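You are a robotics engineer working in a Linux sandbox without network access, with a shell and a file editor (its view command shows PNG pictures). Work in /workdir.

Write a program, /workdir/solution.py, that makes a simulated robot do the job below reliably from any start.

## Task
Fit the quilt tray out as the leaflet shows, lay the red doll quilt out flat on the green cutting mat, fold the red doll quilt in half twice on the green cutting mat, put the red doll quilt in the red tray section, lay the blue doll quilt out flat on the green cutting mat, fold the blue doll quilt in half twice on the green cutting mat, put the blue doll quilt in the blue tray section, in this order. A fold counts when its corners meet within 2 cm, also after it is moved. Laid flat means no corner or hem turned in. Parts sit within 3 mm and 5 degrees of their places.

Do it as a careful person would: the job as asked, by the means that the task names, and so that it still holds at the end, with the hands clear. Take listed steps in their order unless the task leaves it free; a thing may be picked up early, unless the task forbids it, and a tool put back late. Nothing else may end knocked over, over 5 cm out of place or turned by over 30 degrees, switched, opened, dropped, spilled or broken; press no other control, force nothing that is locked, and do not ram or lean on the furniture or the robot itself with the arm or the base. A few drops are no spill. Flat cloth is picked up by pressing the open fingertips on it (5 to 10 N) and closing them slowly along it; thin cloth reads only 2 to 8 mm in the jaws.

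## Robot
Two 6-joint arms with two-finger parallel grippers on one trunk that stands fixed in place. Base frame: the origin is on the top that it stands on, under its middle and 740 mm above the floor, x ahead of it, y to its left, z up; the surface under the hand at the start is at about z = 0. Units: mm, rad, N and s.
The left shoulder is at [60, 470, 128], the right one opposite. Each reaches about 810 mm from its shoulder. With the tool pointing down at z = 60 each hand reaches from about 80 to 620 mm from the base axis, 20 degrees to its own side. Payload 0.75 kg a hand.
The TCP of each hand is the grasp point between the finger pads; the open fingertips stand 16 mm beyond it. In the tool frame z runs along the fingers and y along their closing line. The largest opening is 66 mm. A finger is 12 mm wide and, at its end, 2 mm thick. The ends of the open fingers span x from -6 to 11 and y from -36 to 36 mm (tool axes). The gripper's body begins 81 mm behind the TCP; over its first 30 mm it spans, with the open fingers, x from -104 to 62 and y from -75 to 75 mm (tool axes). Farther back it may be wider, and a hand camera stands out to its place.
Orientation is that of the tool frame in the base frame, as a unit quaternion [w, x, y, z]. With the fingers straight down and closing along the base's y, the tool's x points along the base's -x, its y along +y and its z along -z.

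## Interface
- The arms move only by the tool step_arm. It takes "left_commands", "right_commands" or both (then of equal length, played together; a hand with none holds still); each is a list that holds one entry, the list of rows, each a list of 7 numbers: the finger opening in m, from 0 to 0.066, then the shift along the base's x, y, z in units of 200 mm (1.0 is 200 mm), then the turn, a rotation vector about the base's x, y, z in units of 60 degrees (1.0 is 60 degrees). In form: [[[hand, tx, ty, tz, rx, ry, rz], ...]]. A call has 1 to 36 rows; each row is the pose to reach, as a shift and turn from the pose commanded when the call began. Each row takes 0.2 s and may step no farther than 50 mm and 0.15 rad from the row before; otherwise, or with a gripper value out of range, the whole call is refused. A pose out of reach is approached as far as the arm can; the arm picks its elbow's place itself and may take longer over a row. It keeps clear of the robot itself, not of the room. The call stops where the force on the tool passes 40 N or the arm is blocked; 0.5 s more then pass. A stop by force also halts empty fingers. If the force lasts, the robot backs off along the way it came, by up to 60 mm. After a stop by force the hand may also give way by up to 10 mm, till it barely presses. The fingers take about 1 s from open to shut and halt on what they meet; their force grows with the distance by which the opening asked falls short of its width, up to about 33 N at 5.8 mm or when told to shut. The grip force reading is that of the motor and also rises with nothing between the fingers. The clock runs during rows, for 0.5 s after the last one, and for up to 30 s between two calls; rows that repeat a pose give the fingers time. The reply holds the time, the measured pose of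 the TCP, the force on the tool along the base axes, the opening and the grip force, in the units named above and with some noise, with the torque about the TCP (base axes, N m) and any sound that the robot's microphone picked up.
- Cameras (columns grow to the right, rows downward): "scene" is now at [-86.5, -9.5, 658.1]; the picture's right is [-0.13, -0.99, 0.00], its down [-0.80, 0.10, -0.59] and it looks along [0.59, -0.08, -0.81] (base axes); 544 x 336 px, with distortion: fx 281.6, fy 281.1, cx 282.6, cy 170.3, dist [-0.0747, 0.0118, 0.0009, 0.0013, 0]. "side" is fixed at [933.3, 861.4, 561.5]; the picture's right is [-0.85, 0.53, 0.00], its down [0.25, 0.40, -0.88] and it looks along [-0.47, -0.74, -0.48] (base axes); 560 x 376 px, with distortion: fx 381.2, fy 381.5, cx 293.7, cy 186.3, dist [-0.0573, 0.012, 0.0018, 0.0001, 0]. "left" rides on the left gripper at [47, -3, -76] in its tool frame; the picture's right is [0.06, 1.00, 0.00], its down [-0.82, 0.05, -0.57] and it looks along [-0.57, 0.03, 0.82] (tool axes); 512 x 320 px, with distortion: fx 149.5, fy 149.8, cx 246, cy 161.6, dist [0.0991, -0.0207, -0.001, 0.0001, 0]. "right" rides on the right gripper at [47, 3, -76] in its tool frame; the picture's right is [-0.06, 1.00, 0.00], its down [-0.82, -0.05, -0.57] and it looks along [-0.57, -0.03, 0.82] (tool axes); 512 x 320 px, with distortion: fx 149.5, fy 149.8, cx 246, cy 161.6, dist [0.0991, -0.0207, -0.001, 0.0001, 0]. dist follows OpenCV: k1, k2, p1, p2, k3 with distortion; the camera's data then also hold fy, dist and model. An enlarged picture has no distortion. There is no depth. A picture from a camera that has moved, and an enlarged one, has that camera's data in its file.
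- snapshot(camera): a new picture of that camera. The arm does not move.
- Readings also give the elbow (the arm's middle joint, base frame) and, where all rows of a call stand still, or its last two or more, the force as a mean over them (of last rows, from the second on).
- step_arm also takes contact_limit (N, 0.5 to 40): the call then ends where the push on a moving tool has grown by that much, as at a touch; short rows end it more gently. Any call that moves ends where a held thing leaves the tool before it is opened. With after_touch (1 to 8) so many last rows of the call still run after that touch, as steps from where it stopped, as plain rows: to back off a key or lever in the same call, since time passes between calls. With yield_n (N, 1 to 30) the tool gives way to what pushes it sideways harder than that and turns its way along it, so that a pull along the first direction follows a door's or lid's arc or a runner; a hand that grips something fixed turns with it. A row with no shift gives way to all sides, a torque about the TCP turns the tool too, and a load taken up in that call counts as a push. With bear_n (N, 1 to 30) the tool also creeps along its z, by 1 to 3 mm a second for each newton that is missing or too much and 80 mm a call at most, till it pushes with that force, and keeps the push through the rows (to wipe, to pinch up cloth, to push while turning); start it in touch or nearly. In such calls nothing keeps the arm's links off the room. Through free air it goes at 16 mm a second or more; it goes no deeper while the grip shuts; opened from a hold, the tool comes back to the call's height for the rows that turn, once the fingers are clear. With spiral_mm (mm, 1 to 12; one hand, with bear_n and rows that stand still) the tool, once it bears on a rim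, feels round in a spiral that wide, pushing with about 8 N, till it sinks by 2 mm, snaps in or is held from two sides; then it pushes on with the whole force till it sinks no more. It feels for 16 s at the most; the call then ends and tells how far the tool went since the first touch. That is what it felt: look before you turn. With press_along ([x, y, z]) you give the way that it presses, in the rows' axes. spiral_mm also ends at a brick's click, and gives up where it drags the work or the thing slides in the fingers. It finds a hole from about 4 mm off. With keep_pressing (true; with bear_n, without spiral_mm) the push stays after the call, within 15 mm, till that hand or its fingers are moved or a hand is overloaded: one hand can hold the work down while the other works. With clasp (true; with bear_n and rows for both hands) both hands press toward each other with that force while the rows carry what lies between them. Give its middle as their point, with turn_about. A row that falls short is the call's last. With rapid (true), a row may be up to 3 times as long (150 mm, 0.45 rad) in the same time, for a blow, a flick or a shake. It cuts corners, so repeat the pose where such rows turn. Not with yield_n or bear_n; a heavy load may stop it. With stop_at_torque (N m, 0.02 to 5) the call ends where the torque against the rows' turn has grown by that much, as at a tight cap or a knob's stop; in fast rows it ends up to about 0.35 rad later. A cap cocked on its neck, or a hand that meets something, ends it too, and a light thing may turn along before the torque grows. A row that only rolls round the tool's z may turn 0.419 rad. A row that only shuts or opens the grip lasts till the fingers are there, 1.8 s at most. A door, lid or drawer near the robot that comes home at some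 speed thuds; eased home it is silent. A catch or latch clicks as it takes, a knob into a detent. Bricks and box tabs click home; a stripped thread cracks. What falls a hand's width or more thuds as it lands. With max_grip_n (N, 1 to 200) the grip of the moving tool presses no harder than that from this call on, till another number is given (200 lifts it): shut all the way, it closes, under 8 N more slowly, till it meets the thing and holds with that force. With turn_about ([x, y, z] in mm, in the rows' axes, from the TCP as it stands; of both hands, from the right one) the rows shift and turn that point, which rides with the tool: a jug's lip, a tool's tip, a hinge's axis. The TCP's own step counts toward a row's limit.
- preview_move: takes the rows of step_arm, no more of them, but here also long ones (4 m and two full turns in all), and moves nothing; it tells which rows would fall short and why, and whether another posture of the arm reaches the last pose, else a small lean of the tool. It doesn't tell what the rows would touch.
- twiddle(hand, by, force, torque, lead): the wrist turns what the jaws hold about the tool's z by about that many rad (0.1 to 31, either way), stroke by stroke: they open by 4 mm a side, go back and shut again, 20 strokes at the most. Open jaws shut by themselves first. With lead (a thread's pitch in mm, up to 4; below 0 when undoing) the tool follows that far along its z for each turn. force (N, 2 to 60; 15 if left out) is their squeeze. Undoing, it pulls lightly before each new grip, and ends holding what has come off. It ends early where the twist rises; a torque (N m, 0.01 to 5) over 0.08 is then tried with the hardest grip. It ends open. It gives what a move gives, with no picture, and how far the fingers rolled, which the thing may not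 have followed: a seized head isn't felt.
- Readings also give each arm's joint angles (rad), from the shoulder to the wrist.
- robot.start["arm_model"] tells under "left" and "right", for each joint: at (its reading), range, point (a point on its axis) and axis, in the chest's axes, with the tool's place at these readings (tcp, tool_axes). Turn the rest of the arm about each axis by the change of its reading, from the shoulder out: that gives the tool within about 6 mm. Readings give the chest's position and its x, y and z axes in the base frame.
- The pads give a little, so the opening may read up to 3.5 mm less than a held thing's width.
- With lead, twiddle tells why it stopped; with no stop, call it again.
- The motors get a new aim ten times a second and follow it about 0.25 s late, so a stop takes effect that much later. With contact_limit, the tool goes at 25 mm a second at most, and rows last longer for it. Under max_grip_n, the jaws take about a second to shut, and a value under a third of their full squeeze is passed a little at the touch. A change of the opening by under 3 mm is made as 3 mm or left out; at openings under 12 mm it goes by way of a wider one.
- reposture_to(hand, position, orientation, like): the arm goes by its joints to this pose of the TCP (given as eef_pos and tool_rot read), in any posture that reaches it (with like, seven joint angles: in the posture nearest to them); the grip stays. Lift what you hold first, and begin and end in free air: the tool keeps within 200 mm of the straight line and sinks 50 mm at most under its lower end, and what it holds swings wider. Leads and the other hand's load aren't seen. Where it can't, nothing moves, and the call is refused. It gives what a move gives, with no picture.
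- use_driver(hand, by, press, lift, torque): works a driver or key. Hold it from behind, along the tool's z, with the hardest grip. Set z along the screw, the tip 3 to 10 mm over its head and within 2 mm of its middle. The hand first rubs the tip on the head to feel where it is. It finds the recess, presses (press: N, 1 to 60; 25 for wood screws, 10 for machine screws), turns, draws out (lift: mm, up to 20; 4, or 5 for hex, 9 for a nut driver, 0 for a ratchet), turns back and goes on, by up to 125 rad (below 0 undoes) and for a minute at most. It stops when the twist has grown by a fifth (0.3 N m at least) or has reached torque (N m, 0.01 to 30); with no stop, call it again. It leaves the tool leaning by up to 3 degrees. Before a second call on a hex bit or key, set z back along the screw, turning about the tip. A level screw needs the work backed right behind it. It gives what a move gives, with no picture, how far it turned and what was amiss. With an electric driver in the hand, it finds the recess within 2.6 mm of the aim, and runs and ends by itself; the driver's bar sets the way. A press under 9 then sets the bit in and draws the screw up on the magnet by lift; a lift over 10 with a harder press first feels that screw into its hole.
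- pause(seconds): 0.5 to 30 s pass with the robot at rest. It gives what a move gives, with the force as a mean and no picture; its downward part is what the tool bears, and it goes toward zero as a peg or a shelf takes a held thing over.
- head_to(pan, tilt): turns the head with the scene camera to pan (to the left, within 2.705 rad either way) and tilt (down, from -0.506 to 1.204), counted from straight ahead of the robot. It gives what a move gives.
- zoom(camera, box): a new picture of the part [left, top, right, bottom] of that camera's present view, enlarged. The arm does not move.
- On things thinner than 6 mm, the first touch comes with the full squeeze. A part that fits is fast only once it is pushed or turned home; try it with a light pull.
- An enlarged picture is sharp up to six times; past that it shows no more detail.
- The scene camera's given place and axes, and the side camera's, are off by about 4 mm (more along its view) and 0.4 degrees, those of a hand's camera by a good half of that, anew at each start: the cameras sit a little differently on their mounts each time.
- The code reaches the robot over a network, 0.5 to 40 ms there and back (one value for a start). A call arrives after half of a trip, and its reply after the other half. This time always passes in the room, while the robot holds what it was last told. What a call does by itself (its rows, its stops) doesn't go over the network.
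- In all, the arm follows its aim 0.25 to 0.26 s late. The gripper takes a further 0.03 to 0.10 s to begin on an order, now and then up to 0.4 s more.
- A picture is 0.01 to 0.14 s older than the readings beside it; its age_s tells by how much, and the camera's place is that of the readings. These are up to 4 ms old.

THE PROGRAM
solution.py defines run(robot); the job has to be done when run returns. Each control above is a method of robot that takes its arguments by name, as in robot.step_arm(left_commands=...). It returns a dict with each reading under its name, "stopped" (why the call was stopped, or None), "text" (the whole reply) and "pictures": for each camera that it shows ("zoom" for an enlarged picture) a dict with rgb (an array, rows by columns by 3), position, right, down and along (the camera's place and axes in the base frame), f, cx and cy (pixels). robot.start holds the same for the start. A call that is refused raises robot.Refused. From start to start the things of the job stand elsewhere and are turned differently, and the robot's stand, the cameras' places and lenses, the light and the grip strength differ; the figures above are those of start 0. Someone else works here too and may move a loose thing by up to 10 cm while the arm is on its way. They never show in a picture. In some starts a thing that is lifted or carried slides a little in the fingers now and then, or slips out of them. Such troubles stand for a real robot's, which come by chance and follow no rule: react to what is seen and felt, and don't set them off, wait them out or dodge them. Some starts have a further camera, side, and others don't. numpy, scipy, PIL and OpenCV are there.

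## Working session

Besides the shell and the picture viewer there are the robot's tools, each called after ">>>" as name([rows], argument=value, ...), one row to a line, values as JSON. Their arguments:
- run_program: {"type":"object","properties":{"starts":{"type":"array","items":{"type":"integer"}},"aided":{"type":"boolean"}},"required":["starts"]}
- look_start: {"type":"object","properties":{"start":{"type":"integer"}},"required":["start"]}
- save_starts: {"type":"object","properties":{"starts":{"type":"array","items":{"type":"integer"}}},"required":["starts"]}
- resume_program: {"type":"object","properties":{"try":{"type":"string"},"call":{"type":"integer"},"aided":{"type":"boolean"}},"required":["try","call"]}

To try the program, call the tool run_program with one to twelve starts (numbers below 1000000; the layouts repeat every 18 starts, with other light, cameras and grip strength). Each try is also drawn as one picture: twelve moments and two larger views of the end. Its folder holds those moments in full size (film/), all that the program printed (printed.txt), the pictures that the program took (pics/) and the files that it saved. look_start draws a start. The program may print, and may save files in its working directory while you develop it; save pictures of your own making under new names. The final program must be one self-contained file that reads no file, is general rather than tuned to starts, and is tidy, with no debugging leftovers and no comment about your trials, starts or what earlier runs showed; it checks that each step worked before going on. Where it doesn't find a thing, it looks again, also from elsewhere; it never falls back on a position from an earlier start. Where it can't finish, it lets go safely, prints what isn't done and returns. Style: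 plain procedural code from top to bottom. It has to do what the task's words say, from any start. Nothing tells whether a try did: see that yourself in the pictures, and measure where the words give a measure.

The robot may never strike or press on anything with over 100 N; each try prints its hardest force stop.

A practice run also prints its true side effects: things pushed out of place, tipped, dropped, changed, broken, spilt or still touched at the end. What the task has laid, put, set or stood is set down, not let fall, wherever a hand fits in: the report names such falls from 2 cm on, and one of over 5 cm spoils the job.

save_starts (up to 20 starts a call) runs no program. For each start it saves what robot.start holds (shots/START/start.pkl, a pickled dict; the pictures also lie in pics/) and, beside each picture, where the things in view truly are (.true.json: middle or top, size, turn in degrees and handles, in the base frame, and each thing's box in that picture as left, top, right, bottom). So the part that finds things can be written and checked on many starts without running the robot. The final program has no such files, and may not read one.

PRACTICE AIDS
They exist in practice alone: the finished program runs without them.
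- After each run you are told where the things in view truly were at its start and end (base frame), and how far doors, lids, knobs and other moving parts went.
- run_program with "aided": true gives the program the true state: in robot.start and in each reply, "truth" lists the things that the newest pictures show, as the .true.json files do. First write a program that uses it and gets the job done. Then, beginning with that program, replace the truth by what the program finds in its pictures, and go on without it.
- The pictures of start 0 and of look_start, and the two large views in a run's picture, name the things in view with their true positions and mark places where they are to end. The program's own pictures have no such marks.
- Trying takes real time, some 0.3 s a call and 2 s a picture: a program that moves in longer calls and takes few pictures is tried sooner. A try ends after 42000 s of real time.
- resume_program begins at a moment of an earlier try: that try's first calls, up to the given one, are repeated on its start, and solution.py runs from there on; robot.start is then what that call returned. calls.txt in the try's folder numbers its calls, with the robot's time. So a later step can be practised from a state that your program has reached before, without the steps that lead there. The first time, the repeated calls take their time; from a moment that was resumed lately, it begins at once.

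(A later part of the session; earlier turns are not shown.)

View /workdir/tmp/m1.png

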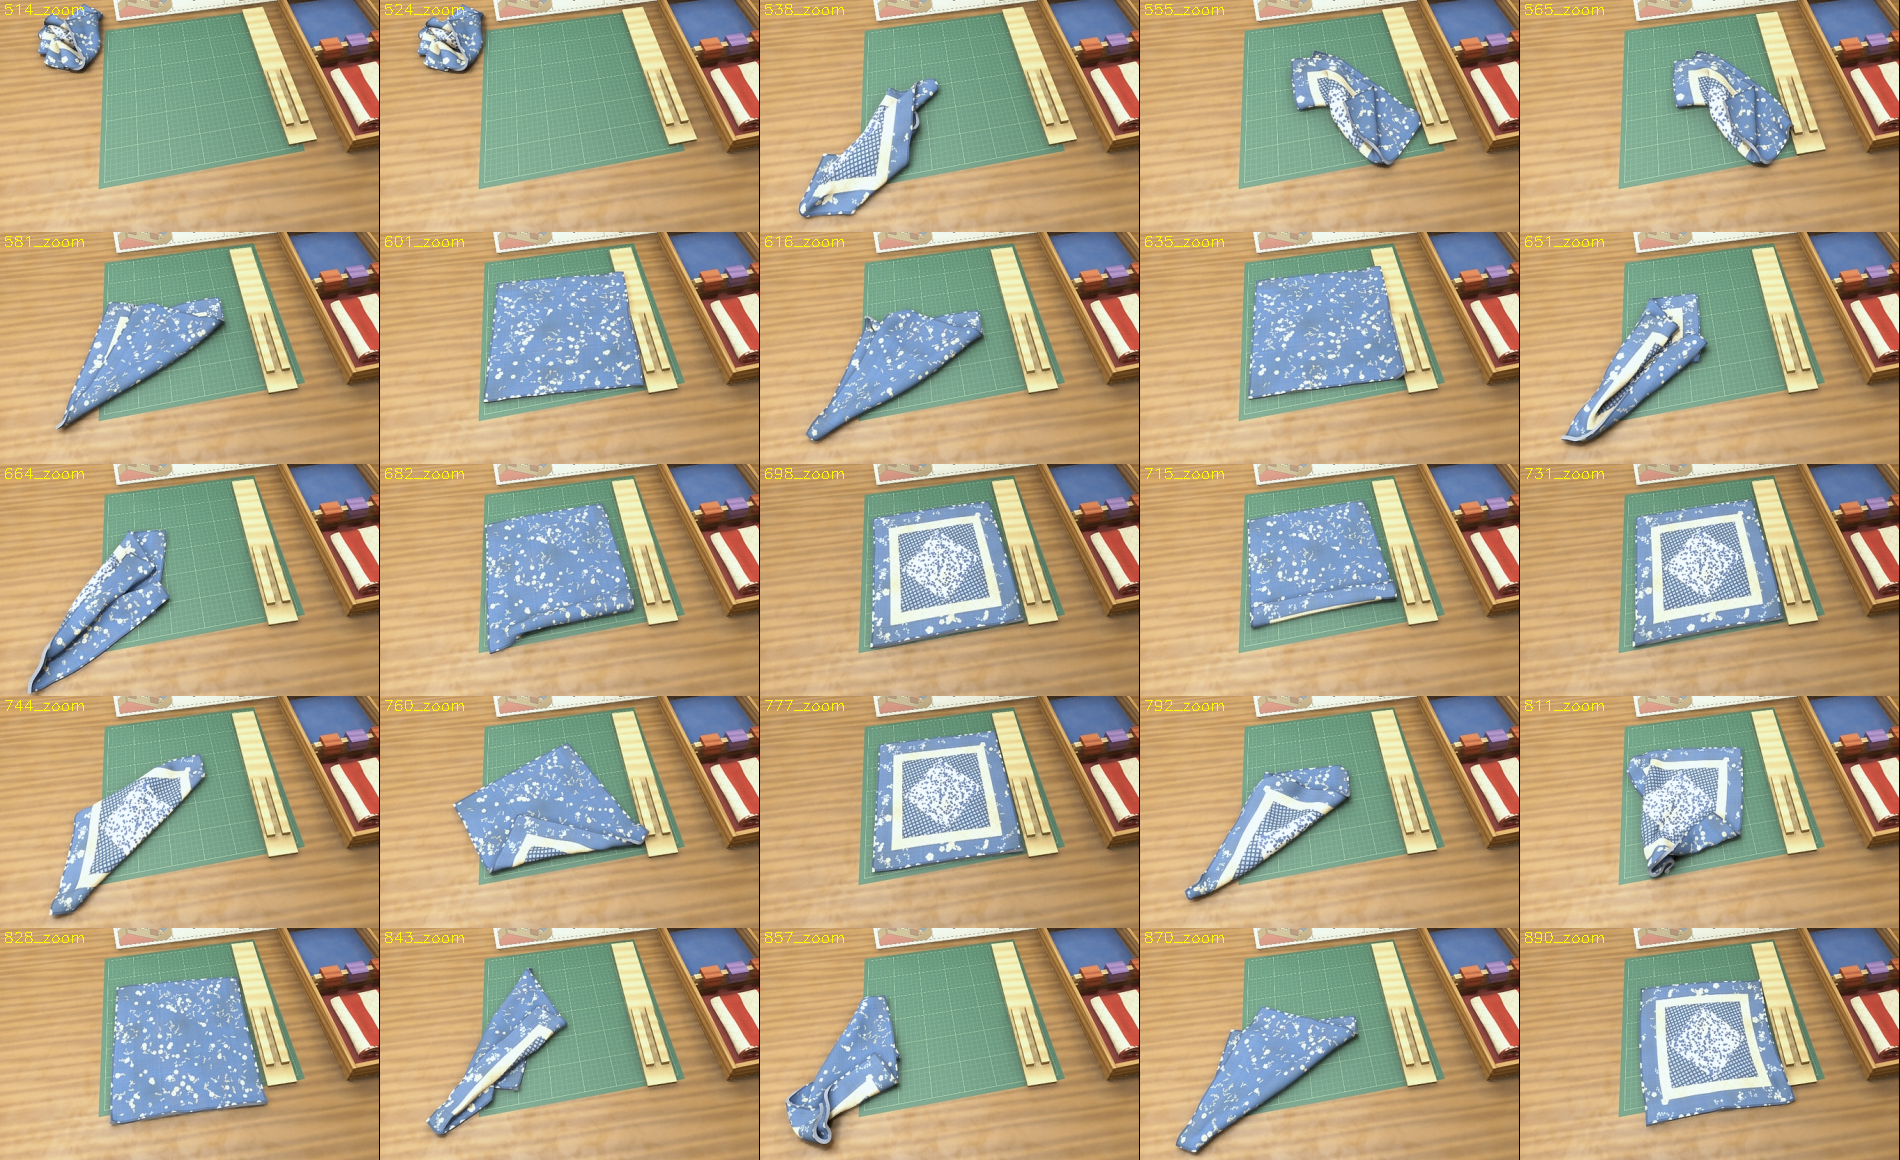

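View /workdir/tmp/m.png

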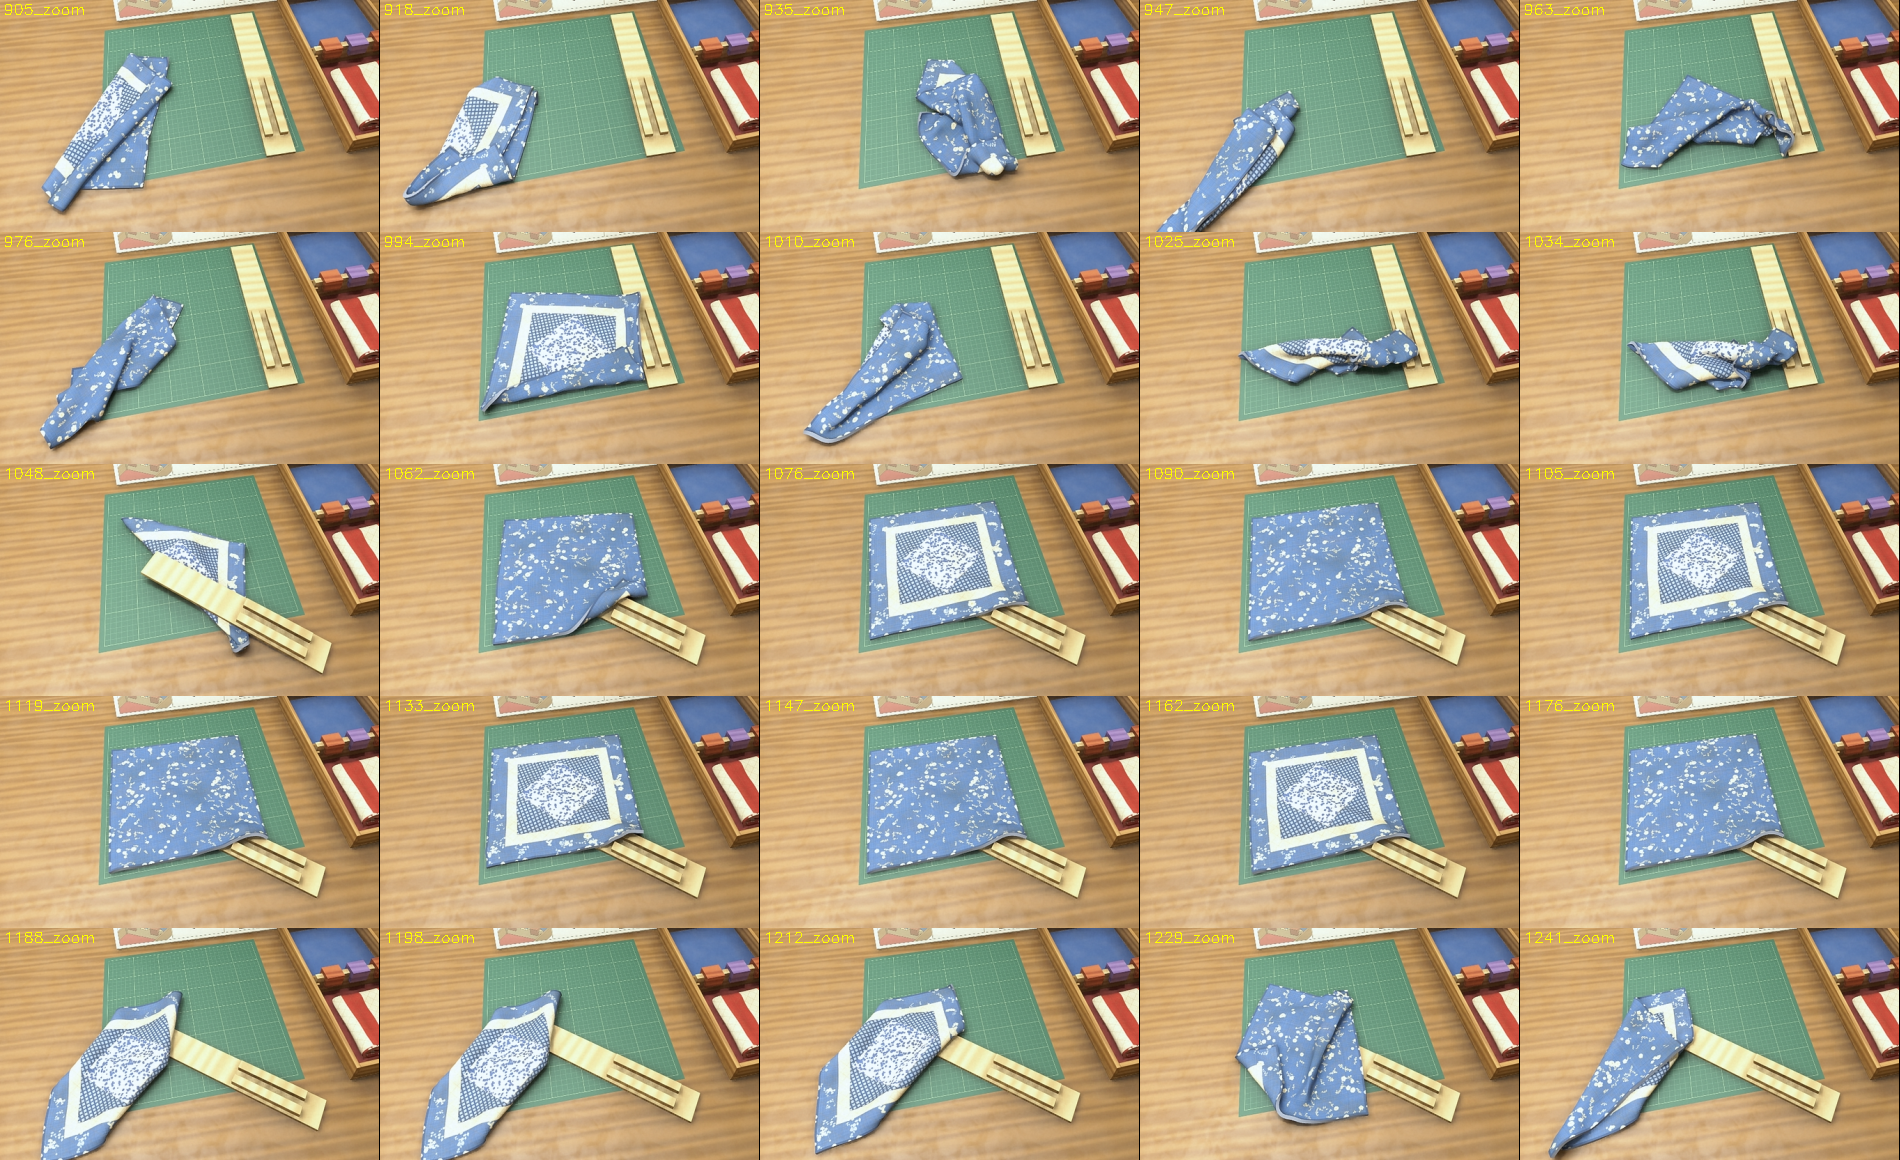

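```bash
cd /workdir && sed -n 140,274p src/20_camera.py; cat src/30_shapes.py
```

```text
        return None
    directions = rays(camera, pixels)

    def landing(directions, twist):
        origin = pivot + twist[:3] + spin(twist[3:]) @ (camera["position"] - pivot)
        return on_mat(on_plane(origin, directions @ spin(twist[3:]).T))

    still, index = np.zeros(6), np.arange(len(pixels))
    spots = landing(directions, still)
    tangent = landing(rays(camera, pixels + normals[:, ::-1] * [-1, 1]), still) - spots
    axis = (abs(tangent[:, 0]) > abs(tangent[:, 1])).astype(int)
    per_pixel = abs(landing(rays(camera, pixels + normals), still) - spots)[index, axis].clip(0.3)
    prior = np.diag(np.array([8, 8, 8, 0.06, 0.06, 0.06]) ** -2.0)
    best = (0.25, None)
    for tilt in ((0, 0), (0.05, 0), (-0.05, 0), (0, 0.05), (0, -0.05)):
        twist = np.r_[0, 0, 0, tilt, 0]
        for width in (12, 8, 8, 5, 5, 3, 3, 2, 1, 1, 0.6, 0.6):
            across = landing(directions, twist)[index, axis]
            off = (across - np.clip(np.round(across / MAT_GRID), -3, 3) * MAT_GRID) / per_pixel
            slope = np.stack([(landing(directions, twist + nudge)[index, axis] - across) / per_pixel / 1e-4
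                              for nudge in np.eye(6) * 1e-4], 1)
            weight = 0.1 / (width * (1 + (off / width) ** 2)) ** 2
            covariance = np.linalg.inv(slope.T @ (slope * weight[:, None]) + prior)
            twist = twist - covariance @ (slope.T @ (weight * off) + prior @ twist)
            twist[:2] = turned(wrap(turned(twist[:2], -state["mat"][2]), MAT_GRID), state["mat"][2])
        share = np.mean(abs(off) < 0.8) - 5 * np.mean(abs(landing(directions, twist)).max(1) > MAT_HALF + 5)
        if share > best[0] + 0.02:
            best = (share, (twist, covariance))
    return best[1]


def square_around(middle, half, z=0.0):
    return at_height(middle[:2] + half * np.array([[-1, -1], [-1, 1], [1, 1], [1, -1]]), z)


def find_mat():
    """Finds the mat with the scene camera and corrects that camera by the grid."""
    state["scene error"] = np.zeros(6)
    camera = snapshot("scene")
    seen = largest(ndimage.binary_opening(green(camera["rgb"]), iterations=2))
    if seen.sum() < 2000:
        return False
    points = on_plane(camera["position"], rays(camera, np.argwhere(seen)[:, ::-1]))
    middle, size, angle = cv2.minAreaRect(points.astype(np.float32))
    if not 1.5 * MAT_HALF < min(size) <= max(size) < 2.3 * MAT_HALF:
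        return False
    state["mat"] = np.r_[middle, wrap(np.radians(angle), np.pi / 2)]
    camera = zoom("scene", square_around(state["mat"], MAT_HALF + 20))
    pixels, _ = grid_marks(camera)
    if len(pixels) < 150:
        return False
    marks = on_plane(camera["position"], rays(camera, pixels)) - middle
    yaws = state["mat"][2] + np.linspace(-0.08, 0.08, 41)
    phases = np.array([np.exp(2j * np.pi * turned(marks, -yaw) / MAT_GRID).mean(0) for yaw in yaws])
    best = np.argmax(abs(phases).sum(1))
    state["mat"] = np.r_[middle + turned(np.angle(phases[best]) * MAT_GRID / (2 * np.pi), yaws[best]), yaws[best]]
    fit = fit_grid(camera, camera["position"])
    if fit:
        state["scene error"] = fit[0]
        note_mat_colour("scene", camera)
    return fit is not None


def learn_offsets(hand):
    """Improves the hand's error model by one picture of the grid; tells whether that worked."""
    tip, axes = read_tool(hand)
    camera = snapshot(hand)
    fit = fit_grid(camera, true_tool(hand)[0])
    if fit is None:
        return False
    terms, doubt = error_terms(hand, tip, axes), state["doubt"][hand]
    spread = terms @ doubt @ terms.T + fit[1] + np.diag(np.array([0.4] * 3 + [0.002] * 3) ** 2)
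    if fit[0] @ np.linalg.solve(spread, fit[0]) > 80:
        return False
    gain = doubt @ terms.T @ np.linalg.inv(spread)
    state["offsets"][hand] = state["offsets"][hand] + gain @ fit[0]
    state["doubt"][hand] = doubt - gain @ terms @ doubt
    note_mat_colour(hand, camera)
    return True


def finger_offset(pictures, camera, tip, axes):
    """How far the open fingertips lie from where their camera's data put them, in the tool's axes."""
    light = np.sort([picture.max(2) for picture in pictures], 0)[-2]
    light = cv2.GaussianBlur(cv2.resize(light, None, fx=4, fy=4, interpolation=cv2.INTER_CUBIC), (0, 0), 2)
    sights = []
    for side in (-1, 1):
        near = project(camera, tip + axes @ [2, side * WIDE_OPEN / 2, 0]).astype(int) * 4
        u, v = np.meshgrid(np.arange(-70, 71) + near[0], np.arange(-70, 71) + near[1])
        dark = largest(light[v, u] < np.mean(np.percentile(light[v, u], (8, 55))))
        pixels = np.c_[u[dark], v[dark]]
        ends = [pixels[pixels @ way > (pixels @ way).max() - 1.5].mean(0)
                for way in ((-0.55 * side, -0.83), (-side, 0.08))]
        sight = rays(camera, (np.mean(ends, 0) - 1.5) / 4)[0] @ axes
        sights.append(sight / sight[2])
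    depth = WIDE_OPEN / (sights[1][1] - sights[0][1])
    offset = (camera["position"] - tip) @ axes + depth * np.mean(sights, 0) - [FINGER_MIDDLE, 0, 0]
    return offset if np.linalg.norm(offset) < 14 else np.zeros(3)


def calibrate():
    """Ties the scene camera and both hands to the mat."""
    park()
    pan, tilt = state["readings"]["head pan, tilt"]
    for turn in ((0, 0), (0.3, 0), (-0.3, 0), (0, -0.2), (0, 0.2)):
        if any(turn):
            turn_head(pan + turn[0], tilt + turn[1])
        if find_mat():
            break
    else:
        raise Unfinished("the cutting mat was not found")
    stations = ((-60, 120, 150, -0.5, 0), (-150, 130, 120, 0.4, 0), (-120, 40, 110, -0.3, 0.35),
                (20, 110, 110, -1.5, 0), (40, 90, 120, -0.8, 0.3), (-130, 100, 150, -1.3, 0))
    for hand in HANDS:
        good, pictures = 0, []
        for x, y, z, yaw, lean in stations:
            point = at_height(state["mat"][:2] + [x, y * SIDE[hand]], z)
            move({hand: reaching(hand, point, yaw * SIDE[hand], lean)}, rest=1)
            good += learn_offsets(hand)
            pictures.append(state["mounts"][hand][0]["rgb"])
        state["fingers"][hand] = finger_offset(pictures, *state["mounts"][hand])
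        park([hand])
        if good < 2:
            raise Unfinished(f"the {hand} hand's camera could not see the mat's grid")


def begin(robot):
    start = robot.start
    state.clear()
    state.update(robot=robot, readings=dict(start),
                 opening={hand: WIDE_OPEN for hand in HANDS}, slack={hand: np.zeros(6) for hand in HANDS},
                 offsets={hand: np.zeros(18) for hand in HANDS}, doubt={hand: np.eye(18) for hand in HANDS})
    state["mat colour"], state["fingers"] = {}, {hand: np.zeros(3) for hand in HANDS}
    state["mounts"] = {hand: (start["pictures"][hand], *read_tool(hand)) for hand in HANDS}


# ---------------------------------------------------------------- finding the rigid things
# A thing's frame is a 4 x 4 matrix with its origin under its middle and its first axis along it.

def frame_of(place, axes):
    frame = np.eye(4)
    frame[:3, :3], frame[:3, 3] = axes, place
    return frame


def upright(place, yaw):
    return frame_of(place, spin(yaw * UP))


def placed(frame, points):
    return np.asarray(points, float) @ frame[:3, :3].T + frame[:3, 3]


def twisted(frame, twist):
    """A frame shifted and turned in its own axes."""
    return frame @ frame_of(twist[:3], spin(twist[3:]))


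def twist_between(before, after):
    step = np.linalg.inv(before) @ after
    return np.r_[step[:3, 3], spin_between(np.eye(3), step[:3, :3])]


def loop(points):
    return list(zip(points, points[1:] + points[:1]))


def rim(u, v, z):
    return loop([(-u, -v, z), (u, -v, z), (u, v, z), (-u, v, z)])


def prism(profile, depth):
    """The edges of a profile drawn out to both sides by a vector."""
    back, front = ([np.add(point, np.multiply(depth, side)) for point in profile] for side in (-1, 1))
    return loop(back) + loop(front) + list(zip(back, front))


def shape_of(edges, boxes, tops, spacing):
    """A thing's points along its edges, its solid boxes and its level faces (z, box, colour, outlined)."""
    points, directions = [], []
    for start, end in np.array(edges, float):
        count = max(2, int(np.linalg.norm(end - start) / spacing))
        points += [start + (end - start) * (index + 1) / (count + 1) for index in range(count)]
        directions += [unit(end - start)] * count
    boxes = np.array(boxes, float).reshape(-1, 3, 2)
    return {"points": np.array(points), "directions": np.array(directions), "boxes": boxes, "tops": tops,
            "radius": float(np.hypot(*abs(boxes[:, :2]).max((0, 2))))}


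def tray_shape():
    edges = rim(203, 106, 50) + rim(195, 98, 50) + rim(195, 98, FLOOR) + [((0, -92, FLOOR), (0, 92, FLOOR))] * 2
    walls = [(-203, 203, 98, 106, 0, 50), (-203, 203, -106, -98, 0, 50), (195, 203, -106, 106, 0, 50),
             (-203, -195, -106, 106, 0, 50), (-203, 203, -106, 106, 0, FLOOR)]
    tops = [(50, (-203, 203, -106, 106), None, True), (50, (-195, 195, -98, 98), None, True),
            (FLOOR, (-150, 0, -65, 65), "red", False), (FLOOR, (0, 150, -65, 65), "blue", False)]
    return shape_of(edges, walls, tops, 5.0)


def divider_shape():
    teeth = [(-97, -81), (-39, -21), (21, 39), (81, 97)]
    crest = [point for low, high in teeth
             for point in ((low, 0, NOTCH), (low, 0, 56), (high, 0, 56), (high, 0, NOTCH))]
    boxes = [(-97, 97, -6, 6, 0, NOTCH)] + [(low, high, -6, 6, 0, 56) for low, high in teeth]
    tops = [(56, (low, high, -6, 6), "pale", True) for low, high in teeth]
    tops += [(NOTCH, (middle - 14, middle + 14, -6, 6), "pale", False) for middle in (-60, 0, 60)]
    return shape_of(prism([(-97, 0, 0), *crest[1:-1], (97, 0, 0)], (0, 6, 0)), boxes, tops, 2.5)


def block_shape(colour):
    profile = [(0, v, z) for v, z in ((-16, 0), (-7, 0), (-7, GROOVE), (7, GROOVE), (7, 0),
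                                      (16, 0), (16, 32), (-16, 32))]
    boxes = [(-20, 20, -16, 16, GROOVE, 32), (-20, 20, 7, 16, 0, 32), (-20, 20, -16, -7, 0, 32)]
    return shape_of(prism(profile, (20, 0, 0)), boxes, [(32, (-20, 20, -16, 16), colour, True)], 1.5)


def likeness(camera, rgb, colour):
    """How well pixels match a colour, from 0 to 1; the mat serves as the white balance."""
    middle, spread = COLOURS[colour]
    return np.exp(-0.5 * (((tones(rgb) - camera["mat colour"] - middle) / spread) ** 2).sum(-1))


def box_means(image, box, half, reach):
    """An image's mean over a box (in cells from its middle), for all shifts up to a reach."""
    sums, size = cv2.integral(image.astype(np.float32)), 2 * reach + 1
    top, bottom, left, right = np.round(box).astype(int) + half - reach + [0, 1, 0, 1]
    total = sum(sign * sums[row:row + size, column:column + size]
                for sign, row, column in ((1, bottom, right), (-1, top, right), (-1, bottom, left), (1, top, left)))
    return total / ((bottom - top) * (right - left))


def search(camera, shape, middle, reach, yaws, cell=1.5, allowed=None):
    """The score and frame of the best upright match of a thing's level faces round a place."""
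    reach = int(reach / cell)
    half = reach + int(shape["radius"] / cell) + 3
    cells = np.stack(np.mgrid[-half:half + 1, -half:half + 1], -1) * cell
    shifts = cells[half - reach:half + reach + 1, half - reach:half + reach + 1]
    smooth = cv2.GaussianBlur(np.ascontiguousarray(camera["rgb"]), (0, 0), 0.8)
    best = (0.0, None)
    for yaw in yaws:
        frame, patches, outline, colour = upright(middle, yaw), {}, [], []
        for z, box, name, outlined in shape["tops"]:
            if z not in patches:
                pixels = project(camera, placed(frame, at_height(cells, z))).astype(np.float32)
                patch = cv2.remap(smooth, pixels[..., 0], pixels[..., 1], cv2.INTER_LINEAR).astype(np.float32)
                slopes = [np.tanh(np.linalg.norm(slope, axis=-1) / 30) for slope in np.gradient(patch, axis=(0, 1))]
                patches[z] = {None: patch, "slopes": slopes}
            layers = patches[z]
            u0, u1, v0, v1 = np.array(box) / cell
            if outlined:
                outline += [box_means(layers["slopes"][0], (u, u, v0, v1), half, reach) for u in (u0, u1)]
                outline += [box_means(layers["slopes"][1], (u0, u1, v, v), half, reach) for v in (v0, v1)]
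            if name:
                if name not in layers:
                    layers[name] = likeness(camera, layers[None], name)
                colour.append(box_means(layers[name], (u0 + 1, u1 - 1, v0 + 1, v1 - 1), half, reach))
        score = np.sqrt(np.clip(outline, 0, 1)).mean(0) ** 2 * np.mean(colour, 0)
        places = placed(frame, at_height(shifts, 0.0))
        if allowed:
            score = score * allowed(places)
        index = np.unravel_index(np.argmax(score), score.shape)
        if score[index] > best[0]:
            best = (float(score[index]), upright(places[index], yaw))
    return best


def hidden(eye, points, shape, frame):
    """Which points a thing hides from an eye."""
    inverse = np.linalg.inv(frame)
    start = placed(inverse, points)
    way = placed(inverse, eye) - start
    limits = (shape["boxes"] + [0.3, -0.3] - start[:, None, :, None]) / (way[:, None, :, None] + 1e-9)
    enter, leave = limits.min(3).max(2), limits.max(3).min(2)
    return ((enter < leave) & (leave > 0) & (enter < 1)).any(1)


def edge_images(camera):
    """A picture's colour slopes, and where it doesn't show the dark robot."""
    if "slopes" not in camera:
        smooth = cv2.GaussianBlur(camera["rgb"].astype(np.float32), (0, 0), 1.0)
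        camera["slopes"] = np.gradient(smooth, axis=(0, 1))[::-1]
        bright, chroma = smooth.max(2), np.ptp(smooth, axis=2)
        robot = ndimage.binary_opening((bright < 100) & (chroma < 28), iterations=2)
        camera["clear"] = ndimage.binary_erosion(~robot, iterations=5).astype(np.float32)
    return camera["slopes"], camera["clear"]


def sample(image, pixels):
    pixels = pixels.astype(np.float32)
    return cv2.remap(image, pixels[..., 0], pixels[..., 1], cv2.INTER_LINEAR)


def edge_offsets(camera, shape, frame, others, reach):
    """For a thing's visible edge points: the distance to the edge in the picture, its
    strength, how that distance changes with the frame, and the size of a pixel there."""
    (slope_u, slope_v), clear = edge_images(camera)
    points = placed(frame, shape["points"])
    pixels = project(camera, points)
    depth = (points - camera["position"]) @ camera["along"]
    seen = (depth > 20) & (sample(clear, pixels[None])[0] > 0.9)
    for thing in ((shape, frame), *(other for other in others if other[0] is not shape)):
        seen &= ~hidden(camera["position"], points, *thing)
    if seen.sum() < 5:
        return np.zeros(0), np.zeros(0), np.zeros((0, 6)), np.zeros(0)
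    own, pixels, size = shape["points"][seen], pixels[seen], depth[seen] / camera["f"]
    tangent = project(camera, placed(frame, own + shape["directions"][seen])) - pixels
    normal = tangent[:, ::-1] * [-1, 1] / np.linalg.norm(tangent, axis=1, keepdims=True).clip(1e-6)
    steps = np.linspace(-1, 1, 31) * np.clip(reach / size, 2.5, 30)[:, None]
    probes = pixels[:, None] + steps[..., None] * normal[:, None]
    across = sample(slope_u, probes) * normal[:, None, :1] + sample(slope_v, probes) * normal[:, None, 1:]
    strength = np.linalg.norm(across, axis=2) * (sample(clear, probes) > 0.9)
    peak = (strength[:, 1:-1] >= strength[:, :-2]) & (strength[:, 1:-1] >= strength[:, 2:])
    choice = np.argmax(peak * np.sqrt(strength[:, 1:-1]) * np.exp(-np.linspace(-1, 1, 29) ** 2), 1)
    index = np.arange(len(own))
    change = np.stack([((project(camera, placed(twisted(frame, nudge), own)) - pixels) * normal).sum(1) / 1e-4
                       for nudge in np.eye(6) * 1e-4], 1)
    return steps[index, choice + 1], strength[index, choice + 1] * peak[index, choice], change, size


def fit_edges(camera, shape, frame, doubt, others=(), reach=4.0):
    """Refines a thing's frame by its edges; also gives the share of them that were found.

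    doubt tells how far the frame may be off along and about its own axes.
    """
    first, prior = frame, np.diag(np.asarray(doubt, float) ** -2)
    for part in (1, 1, 0.7, 0.5, 0.35, 0.25, 0.25):
        off, strength, change, size = edge_offsets(camera, shape, frame, others, reach * part)
        if len(off) < 15:
            return first, 0.0
        width = np.maximum(0.4 * reach * part / size, 0.8)
        trust = strength ** 2 / (strength ** 2 + 10.0 ** 2)
        weight = 0.3 * trust / (width ** 2 + off ** 2) / (1 + (off / width) ** 2)
        normal_matrix = change.T @ (change * weight[:, None]) + prior
        frame = twisted(frame, np.linalg.solve(
            normal_matrix, change.T @ (weight * off) - prior @ twist_between(first, frame)))
    return frame, float(np.mean(trust * (abs(off) < np.maximum(1.2, 0.4 / size))))


def best_fit(camera, shape, frame, guesses, doubt, others=(), reach=4.0, enough=0.62):
    """The best of the fits that begin at these twists from a frame, or the first whose share is enough."""
    best = (frame, 0.0)
    for guess in guesses:
        fit = fit_edges(camera, shape, twisted(frame, np.array(guess, float)), doubt, others, reach)
        best = fit if fit[1] > best[1] else best
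        if best[1] > enough:
            break
    return best


def extent(shape, frame, margin=0.0):
    """The corners of a box round a thing."""
    low, high = shape["boxes"][:, :, 0].min(0) - margin, shape["boxes"][:, :, 1].max(0) + margin
    return placed(frame, [(u, v, z) for u in (low[0], high[0]) for v in (low[1], high[1])
                          for z in (low[2] + margin, high[2])])
```

```bash
cd /workdir && cat src/10_arm.py; cat exp/dev.py exp/devc.py exp/k1.py
```

```text
# ---------------------------------------------------------------- arms

def call(name, **arguments):
    reply = getattr(state["robot"], name)(**arguments)
    state["readings"].update(reply)
    if not reply["stopped"] and "out of reach" in reply["text"]:
        return {**reply, "stopped": "out of reach"}
    return reply


def tool_axes(pose):
    return spin([pose[5], -pose[4], 0]) @ spin(pose[3] * UP) @ FINGERS_DOWN


def outward(hand, point):
    """The bearing of a point as seen from the hand's shoulder."""
    return bearing(point[:2] - SHOULDER[hand][:2])


def pose_of(hand, tip, axes):
    lean = unit(axes[:2, 2]) * np.arccos(np.clip(-axes[2, 2], -1, 1))
    upright = spin([-lean[1], lean[0], 0]) @ axes @ FINGERS_DOWN
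    middle = outward(hand, tip)
    return np.r_[tip, middle + wrap(bearing(upright[:, 0]) - middle), lean]


def wrist_distance(hand, pose):
    return np.linalg.norm(pose[:3] - WRIST_TO_TIP * tool_axes(pose)[:, 2] - SHOULDER[hand])


def reaching(hand, point, yaw, least_lean=0.0, level=False, reach=WRIST_REACH):
    """The pose at a point that leans outward no more than the reach needs.

    With level, it leans only so that both fingertips stay equally high.
    """
    away = heading(outward(hand, point))
    if level:
        away = heading(yaw) * np.sign(heading(yaw) @ away)
    for lean in np.arange(least_lean, 1.45, 0.02):
        pose = np.r_[point, yaw, away * lean]
        if wrist_distance(hand, pose) < reach:
            break
    return pose


def jacobian(hand, tip, axes):
    """How the fingertips shift and turn with each of the six joints."""
    shoulder = SHOULDER[hand]
    wrist = tip - WRIST_TO_TIP * axes[:, 2]
    line = unit(wrist - shoulder)
    length = np.clip(np.linalg.norm(wrist - shoulder), 100, 600)
    across = unit(np.cross(UP, line))
    part = (length ** 2 + UPPER_ARM ** 2 - FOREARM ** 2) / (2 * length)
    elbow = shoulder + line * part + np.cross(line, across) * np.sqrt(UPPER_ARM ** 2 - part ** 2)
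    fore = unit(wrist - elbow)
    joints = np.array([UP, across, across, fore, unit(np.cross(fore, axes[:, 2])), axes[:, 2]])
    pivots = np.array([shoulder, shoulder, elbow, wrist, wrist, tip])
    return np.vstack([np.cross(joints, tip - pivots).T, joints.T])


def error_terms(hand, tip, axes):
    """The pose error per unit of each joint, tool and base offset."""
    none, eye = np.zeros((3, 3)), np.eye(3)
    lever = np.cross(eye, tip - SHOULDER[hand]).T
    return np.hstack([0.03 * jacobian(hand, tip, axes),
                      np.block([[3 * axes, none], [none, 0.005 * axes]]),
                      np.block([[6 * eye, 0.012 * lever], [none, 0.012 * eye]])])


def pose_error(hand, tip, axes):
    return error_terms(hand, tip, axes) @ state["offsets"][hand] + np.r_[axes @ state["fingers"][hand], 0, 0, 0]


def read_tool(hand):
    """The fingertips' place and the tool's axes as the motors read them."""
    w, x, y, z = state["readings"][hand + "_tool_rot"]
    axes = Rotation.from_quat([x, y, z, w]).as_matrix()
    return np.array(state["readings"][hand + "_eef_pos"]) + TCP_TO_TIP * axes[:, 2], axes


def true_tool(hand):
    tip, axes = read_tool(hand)
    error = pose_error(hand, tip, axes)
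    return tip + error[:3], spin(error[3:]) @ axes


def where(hand):
    return pose_of(hand, *true_tool(hand))


def as_read(hand, pose):
    """What the motors will read when the hand truly is at a pose."""
    tip, axes = pose[:3], tool_axes(pose)
    for _ in range(2):
        error = pose_error(hand, tip, axes)
        tip, axes = pose[:3] - error[:3], spin(-error[3:]) @ tool_axes(pose)
    return tip, axes


def gap(hand):
    return state["readings"][hand + "_finger_gap"]


def joint_turns(joints, shift):
    weight = np.array([1, 1, 1, 200, 200, 200.0])
    return np.linalg.lstsq(joints * weight[:, None], shift * weight, rcond=1e-2)[0]


def rows_along(hand, poses, run_up=None):
    """The step_arm rows through poses, the first of which is the present one.

    A joint that changes direction is sent farther by its play. With run_up
    (a distance per pose), all joints come to the last pose the way they sink.
    """
    slack, sent, before = state["slack"][hand], [], None
    for index, pose in enumerate(poses):
        tip, axes = as_read(hand, pose)
        joints, back = jacobian(hand, tip, axes), 0.0
        if before and run_up:
            slack = np.where(joint_turns(joints, np.r_[-UP, 0, 0, 0]) < -3e-4, -1.0, 1.0)
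            back = run_up[index] * RUN_UP
        elif before:
            turns = joint_turns(joints, np.r_[tip - before[0], spin_between(before[1], axes)])
            slack = np.clip(slack + np.clip(turns / 4e-4, -1, 1), -1, 1)
        before = tip, axes
        extra = joints @ ((JOINT_PLAY - back) * slack)
        axes = spin(extra[3:]) @ axes
        sent.append((tip + extra[:3] - TCP_TO_TIP * axes[:, 2], axes))
    state["slack"][hand] = slack
    return [np.r_[state["opening"][hand] / 1000, (tcp - sent[0][0]) / 200,
                  spin_between(sent[0][1], axes) / (np.pi / 3)].tolist() for tcp, axes in sent[1:]]


def within_reach(hand, pose):
    """A pose, leaned farther outward if the arm is too short for it."""
    for _ in range(80):
        if wrist_distance(hand, pose_of(hand, *as_read(hand, pose))) < FULL_REACH or np.hypot(*pose[4:]) > 1.55:
            break
        pose = pose + np.r_[0, 0, 0, 0, 0.02 * heading(outward(hand, pose))]
    return pose


def bend_elbow(hand):
    """Brings an elbow that has swung through its straight position back, which rows alone can't do."""
    joints, (x, y, z) = state["readings"][hand + "_joint angles"], state["readings"][hand + "_eef_pos"]
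    if joints[3] < STRAIGHT_ELBOW:
        call("reposture_to", hand=hand, position=[x - 80, y, max(z, 100)],
             orientation=state["readings"][hand + "_tool_rot"], like=[*joints[:3], 0.8, *joints[4:]])


def move(ways, step=34.0, rest=0, **options):
    """Moves hands together, each through its pose or poses; tells why it was stopped, if it was."""
    for hand in ways:
        bend_elbow(hand)
    ways = {hand: np.vstack([where(hand), [within_reach(hand, pose) for pose in np.atleast_2d(way)]])
            for hand, way in ways.items()}
    legs = np.array([np.diff(way, axis=0) for way in ways.values()])
    length = np.linalg.norm(legs[..., :3], axis=2) / step
    turn = (abs(legs[..., 3]) + np.linalg.norm(legs[..., 4:], axis=2)) / 0.11
    marks = np.r_[0, np.cumsum(np.maximum(length, turn).max(0) + 1e-6)]
    times = np.linspace(0, marks[-1], max(2, int(np.ceil(marks[-1]))) + 1)
    times = np.r_[times, [marks[-1]] * rest]
    poses = {hand: np.array([np.interp(times, marks, column) for column in way.T]).T
             for hand, way in ways.items()}
    for first in range(0, len(times) - 1, 36):
        commands = {hand + "_commands": [rows_along(hand, poses[hand][first:first + 37])] for hand in ways}
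        stopped = call("step_arm", **commands, **options)["stopped"]
        if stopped and "left the tool" in stopped and any(gap(hand) > THINNEST for hand in ways):
            row = first + int(re.search(r"\d+", stopped).group())
            ahead = {hand: way[min(np.searchsorted(marks, times[row]), len(way) - 1):] for hand, way in ways.items()}
            return move(ahead, step=step, rest=rest, **options)
        if stopped:
            return stopped
    return None


def miss(hand, goal):
    """How far a hand is from a pose; height and turns count for less."""
    return np.linalg.norm((where(hand) - goal) * [1, 1, 0.3, 40, 40, 40])


def settle(goals, within=0.6, tries=3):
    """Brings hands in free air exactly to poses: they back off upward and creep in."""
    run_up = [0, 0.2, 0.6, 1, 1, 0.7, 0.45, 0.28, 0.16, 0.08, 0.03, 0]
    far = {hand: goal for hand, goal in goals.items() if miss(hand, goal) > 8}
    if far:
        move(far)
    for _ in range(tries):
        commands = {}
        for hand, goal in goals.items():
            poses = [*np.linspace(where(hand), goal, 4), *[goal] * 8]
            commands[hand + "_commands"] = [rows_along(hand, poses, run_up)]
        call("step_arm", **commands)
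        goals = {hand: goal for hand, goal in goals.items() if miss(hand, goal) > within}
        if not goals:
            return


def hold_still(hands, rows=1, **options):
    commands = {hand + "_commands": [[[state["opening"][hand] / 1000] + [0.0] * 6] * rows] for hand in hands}
    return call("step_arm", **commands, **options)["stopped"]


def grip(hands, opening, **options):
    for hand in hands:
        state["opening"][hand] = opening
    return hold_still(hands, **options)


def park(hands=HANDS):
    """Takes hands up and out to the sides, clear of the work and of the scene camera's view."""
    ways = {}
    for hand in hands:
        now = where(hand)
        if np.linalg.norm(now[:3] - PARK[hand][:3]) > 40:
            ways[hand] = [reaching(hand, at_height(now, max(now[2], 130)), now[3], np.hypot(*now[4:])), PARK[hand]]
    if ways:
        move(ways)


# ---- dev hooks
import time, pickle
np.set_printoptions(precision=1,suppress=True,linewidth=200)
LOG=[]; CAMS=[]
def log(*a):
    with open('log.txt','a') as f: print('[%d %.0fs]'%(len(LOG),state['readings']['t']),*a,file=f)
def fmt(p): return '(%.1f %.1f %.1f | %.1f %.1f %.1f)'%(*p[:3],*np.degrees(p[3:]))
_call=call
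def call(name,**kw):
    t=time.time(); r=_call(name,**kw)
    LOG.append(dict(name=name,kw=kw,wall=time.time()-t,r={k:v for k,v in r.items() if k!='pictures'}))
    return r
_move=move
def move(ways,**kw):
    r=_move(ways,**kw)
    for h,w in ways.items():
        g=np.atleast_2d(w)[-1]; log('  move',h,fmt(g),'err',fmt(where(h)-g),'F',state['readings'][h+'_wrist_force'],'gap',gap(h),(r or '')[:90])
    return r
_hold=hold_still
def hold_still(hands,rows=1,**kw):
    r=_hold(hands,rows,**kw)
    for h in hands: log('  hold',h,kw,fmt(where(h)),'F',state['readings'][h+'_wrist_force'],'gap',gap(h),state['readings'][h+'_gripper_force'],(r or '')[:90])
    return r
def _keep(name,c):
    CAMS.append(dict(n=len(LOG),name=name,cam={k:v for k,v in c.items() if k!='rgb'},tools={h:true_tool(h) for h in HANDS},gap={h:gap(h) for h in HANDS},mat=state.get('mat'),truth=state['readings'].get('truth'),tag=state.get('tag')))
    log('  pic',len(CAMS)-1,name)
    return c
_snap,_zoom=snapshot,zoom
def snapshot(name): return _keep(name,_snap(name))
def zoom(name,points): return _keep(name,_zoom(name,points))
_corr=corrected
def corrected(name,camera): return camera if name=='side' else _corr(name,camera)
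def side(points):
    if 'side' in state['robot'].start['pictures']:
        state['mounts']['side']=(state['robot'].start['pictures']['side'],None,None)
        v=state['mounts']['side'][0]; px=project(v,points); lo=np.clip(px.min(0),0,[500,330]); hi=np.clip(px.max(0),lo+40,[560,376])
        return _keep('side',call('zoom',camera='side',box=[int(x) for x in (*lo,*hi)])['pictures']['zoom'])
def truth(name): return [t for t in state['readings'].get('truth',[]) if t['name']==name]
def dump():
    pickle.dump(dict(log=LOG,cams=CAMS,state={k:v for k,v in state.items() if k not in('robot','readings','mounts')}),open('log.pkl','wb'))
def variant(n): return int(round(state['robot'].start['pictures']['scene']['f']*10))%n
def guarded(fn):
    def run(robot):
        import traceback
        w=time.time(); begin(robot)
        try: fn()
        except Exception: log(traceback.format_exc()); print(traceback.format_exc()[-300:])
        dump(); print('wall %.0f sim %.0f'%(time.time()-w,state['readings']['t']))
    return run
def ffmt(f): return 'None' if f is None else '[%.1f %.1f %.1f | yaw %.1f tilt %.1f %.1f]'%(*f[:3,3],np.degrees(yaw_of(f)),*np.degrees(f[2,:2]))
_settle=settle
def settle(goals,**kw):
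    n=len(LOG); _settle(goals,**kw)
    for h,g in goals.items(): log('  settle',h,len(LOG)-n,'calls',fmt(g),'err',fmt(where(h)-g))
_fit=fit_edges
def fit_edges(cams,shape,frame,*a,**kw):
    f,q=_fit(cams,shape,frame,*a,**kw)
    if q>0.3: log('    fit r%.0f'%shape['radius'],'q %.2f'%q,ffmt(f),'moved',fmt(twist_between(frame,f)))
    return f,q
def traced(name):
    fn=globals()[name]
    def g(*a,**kw):
        log(name,'...',*[x['name'] if isinstance(x,dict) and 'name' in x else x for x in a if isinstance(x,(str,float,int)) or (isinstance(x,dict) and 'name' in x)])
        r=fn(*a,**kw)
        log(name,'->',*[(ffmt(x) if getattr(x,'shape',0)==(4,4) else str(x)[:200] if not isinstance(x,(dict,list)) else type(x).__name__) for x in (r if isinstance(r,tuple) else (r,))]); return r
    globals()[name]=g
for _n in ('find_part','take','line_up','push_home','part_at_seat','fit_part','part_in_hand','seat_error'): traced(_n)
def start_number():
    p=state['robot'].start['pictures']
    return {(281.6, 149.5): 0, (288.4, 149.5): 1, (272.3, 149.5): 2, (240.3, 149.5): 3, (292.6, 149.5): 4, (297.2, 149.5): 5, (305.5, 149.5): 6, (259.3, 149.5): 7, (284.0, 149.5): 8, (282.7, 149.5): 9, (308.4, 149.5): 10, (276.9, 149.5): 11, (253.9, 149.5): 12, (288.3, 149.5): 13, (265.3, 149.5): 14, (262.9, 149.5): 15, (299.9, 149.5): 16, (242.8, 149.5): 17}.get((round(p['scene']['f'],2),round(p['left']['f'],2)),-1)

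# ---- cloth dev hooks
NAMES={'red':'red doll quilt','blue':'blue doll quilt'}
CAP=4500
def true_quilt(colour):
    q=truth(NAMES[colour]); m=truth('green cutting mat')
    if m: state['true mat']=np.array(m[0]['top'][:2],float)
    if not q or 'true mat' not in state: return None,None
    q=q[0]; C=np.array(q['own_corners'],float); C[:,:2]=turned(C[:,:2]-state['true mat'],state['mat'][2])+state['mat'][:2]
    return C,q
def tell(colour,tag):
    C,q=true_quilt(colour)
    if C is None: return
    if q['lies_open']<0.42 and np.ptp(C[:,:2],axis=0).max()<70:
        o=np.argsort(C[:,2]); d=C[o,:2]-C[o[0],:2]
        log('TRUE',colour,tag,'pack at',C[o[0],:2].round(),'order',o,'d',d[1:].round().astype(int).tolist(),'z',C[o,2],'top',q['top_z'],'SPREAD %.0f'%max(np.linalg.norm(a-b) for a in d for b in d))
    else: log('TRUE',colour,tag,C.round().astype(int).tolist(),'open',q['lies_open'],'top',q['top_z'])
def note(kind,**kw):
    c=state.get('colour'); state.setdefault('events',[]).append(dict(kind=kind,k=len(CAMS)-1,t=state['readings']['t'],colour=c,C=true_quilt(c)[0] if c else None,tools={h:true_tool(h) for h in HANDS},gap={h:gap(h) for h in HANDS},**kw))
def noted(name,before=False):
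    fn=globals()[name]
    def g(*a,**kw):
        log('>>',name)
        if before: note(name+'>',args=a)
        r=fn(*a,**kw); state['phase']=name; note(name,args=[x for x in a if not callable(x) and not (isinstance(x,dict) and 'rgb' in x) and np.size(x)<50],r=r if np.size(r)<50 else None); log('<<',name,np.round(r,1).tolist() if isinstance(r,np.ndarray) and r.size<10 else r if np.size(r)<10 else ''); return r
    globals()[name]=g
_qo=quilt_outline
def quilt_outline(colour,*a,**kw):
    state['colour']=colour; state['tag']=colour+' '+state.get('phase',''); o=_qo(colour,*a,**kw); tell(colour,state.get('phase',''))
    CAMS[-1]['outline']=o; CAMS[-1]['C']=true_quilt(colour)[0]
    if o is not None: F=four_corners(o); log('SEEN',F.round().astype(int).tolist(),side_lengths(F).round(),'rough %.0f'%roughness(o,F))
    return o
_sq=seek_quilt
def seek_quilt(colour):
    if state['readings']['t']>CAP: raise Unfinished('dev cap')
    return _sq(colour)
_pinch=close_on
def close_on(grasps,*a,**kw):
    for c in CAMS[::-1]:
        if 'outline' in c: c['grasps']=[g[0] for g in grasps.values()]; break
    r=_pinch(grasps,*a,**kw); log('PINCH',{h:(fmt(g[0]),gap(h)) for h,g in grasps.items()}); return r
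def stage(tag,hands=HANDS,pics=False):
    mid=np.mean([where(h) for h in hands],0); state['tag']=tag
    if 'truth' in state['readings']: zoom('scene',square_around(mid,190)); tell(state['colour'],tag)
    note(tag)
    if pics: side(square_around(mid,130,20))
def doing(name,short):
    fn=globals()[name]
    def g(*a,**kw):
        state['doing']=short; r=fn(*a,**kw); state['doing']=None; return r
    globals()[name]=g
doing('fold_by_hem','f1'); doing('fold_by_end','f2'); doing('clamp_open_end','cl'); doing('draw_into_section','pa')
_sa=shut_along
def shut_along(ways,o):
    if state.get('doing') and o[0]>60: stage(state['doing']+'in',list(ways))
    _sa(ways,o)
    if state.get('doing'): stage(state['doing']+'shut',list(ways),state['doing']=='cl')
_lg=let_go
def let_go(hands,*a):
    if state.get('doing') in('f2','pa'): stage(state['doing']+'end',list(hands),True)
    _lg(hands,*a)
_rl=let_fall_toward
def let_fall_toward(a):
    stage('f1end',pics=True); _rl(a)
_mt=cv2.matchTemplate; QS=[]
def _match(*a):
    r=_mt(*a); QS.append(float(r.max())); return r
cv2.matchTemplate=_match
_fp=find_print
def find_print(*a):
    QS.clear(); r=_fp(*a); log('MATCH %.2f'%max(QS)); note('match',q=max(QS),r=r); return r
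for _n in ('lay_by_hem','lay_by_corner','lay_flat','corner_print','lower_corners','fold_by_hem','corner_offset','folded_corners','slide','fold_by_end','fold_twice','clamp_open_end','lies_in_section','quilt_at_tray','put_away','quilt_has_moved'): noted(_n)
_pa=put_away
def put_away(colour):
    r=_pa(colour); tell(colour,'stowed'); dump(); return r
_run=run
def whole():
    global begin
    b,begin=begin,lambda r:None
    try: _run(state['robot'])
    finally: begin=b
run=guarded(whole)
```

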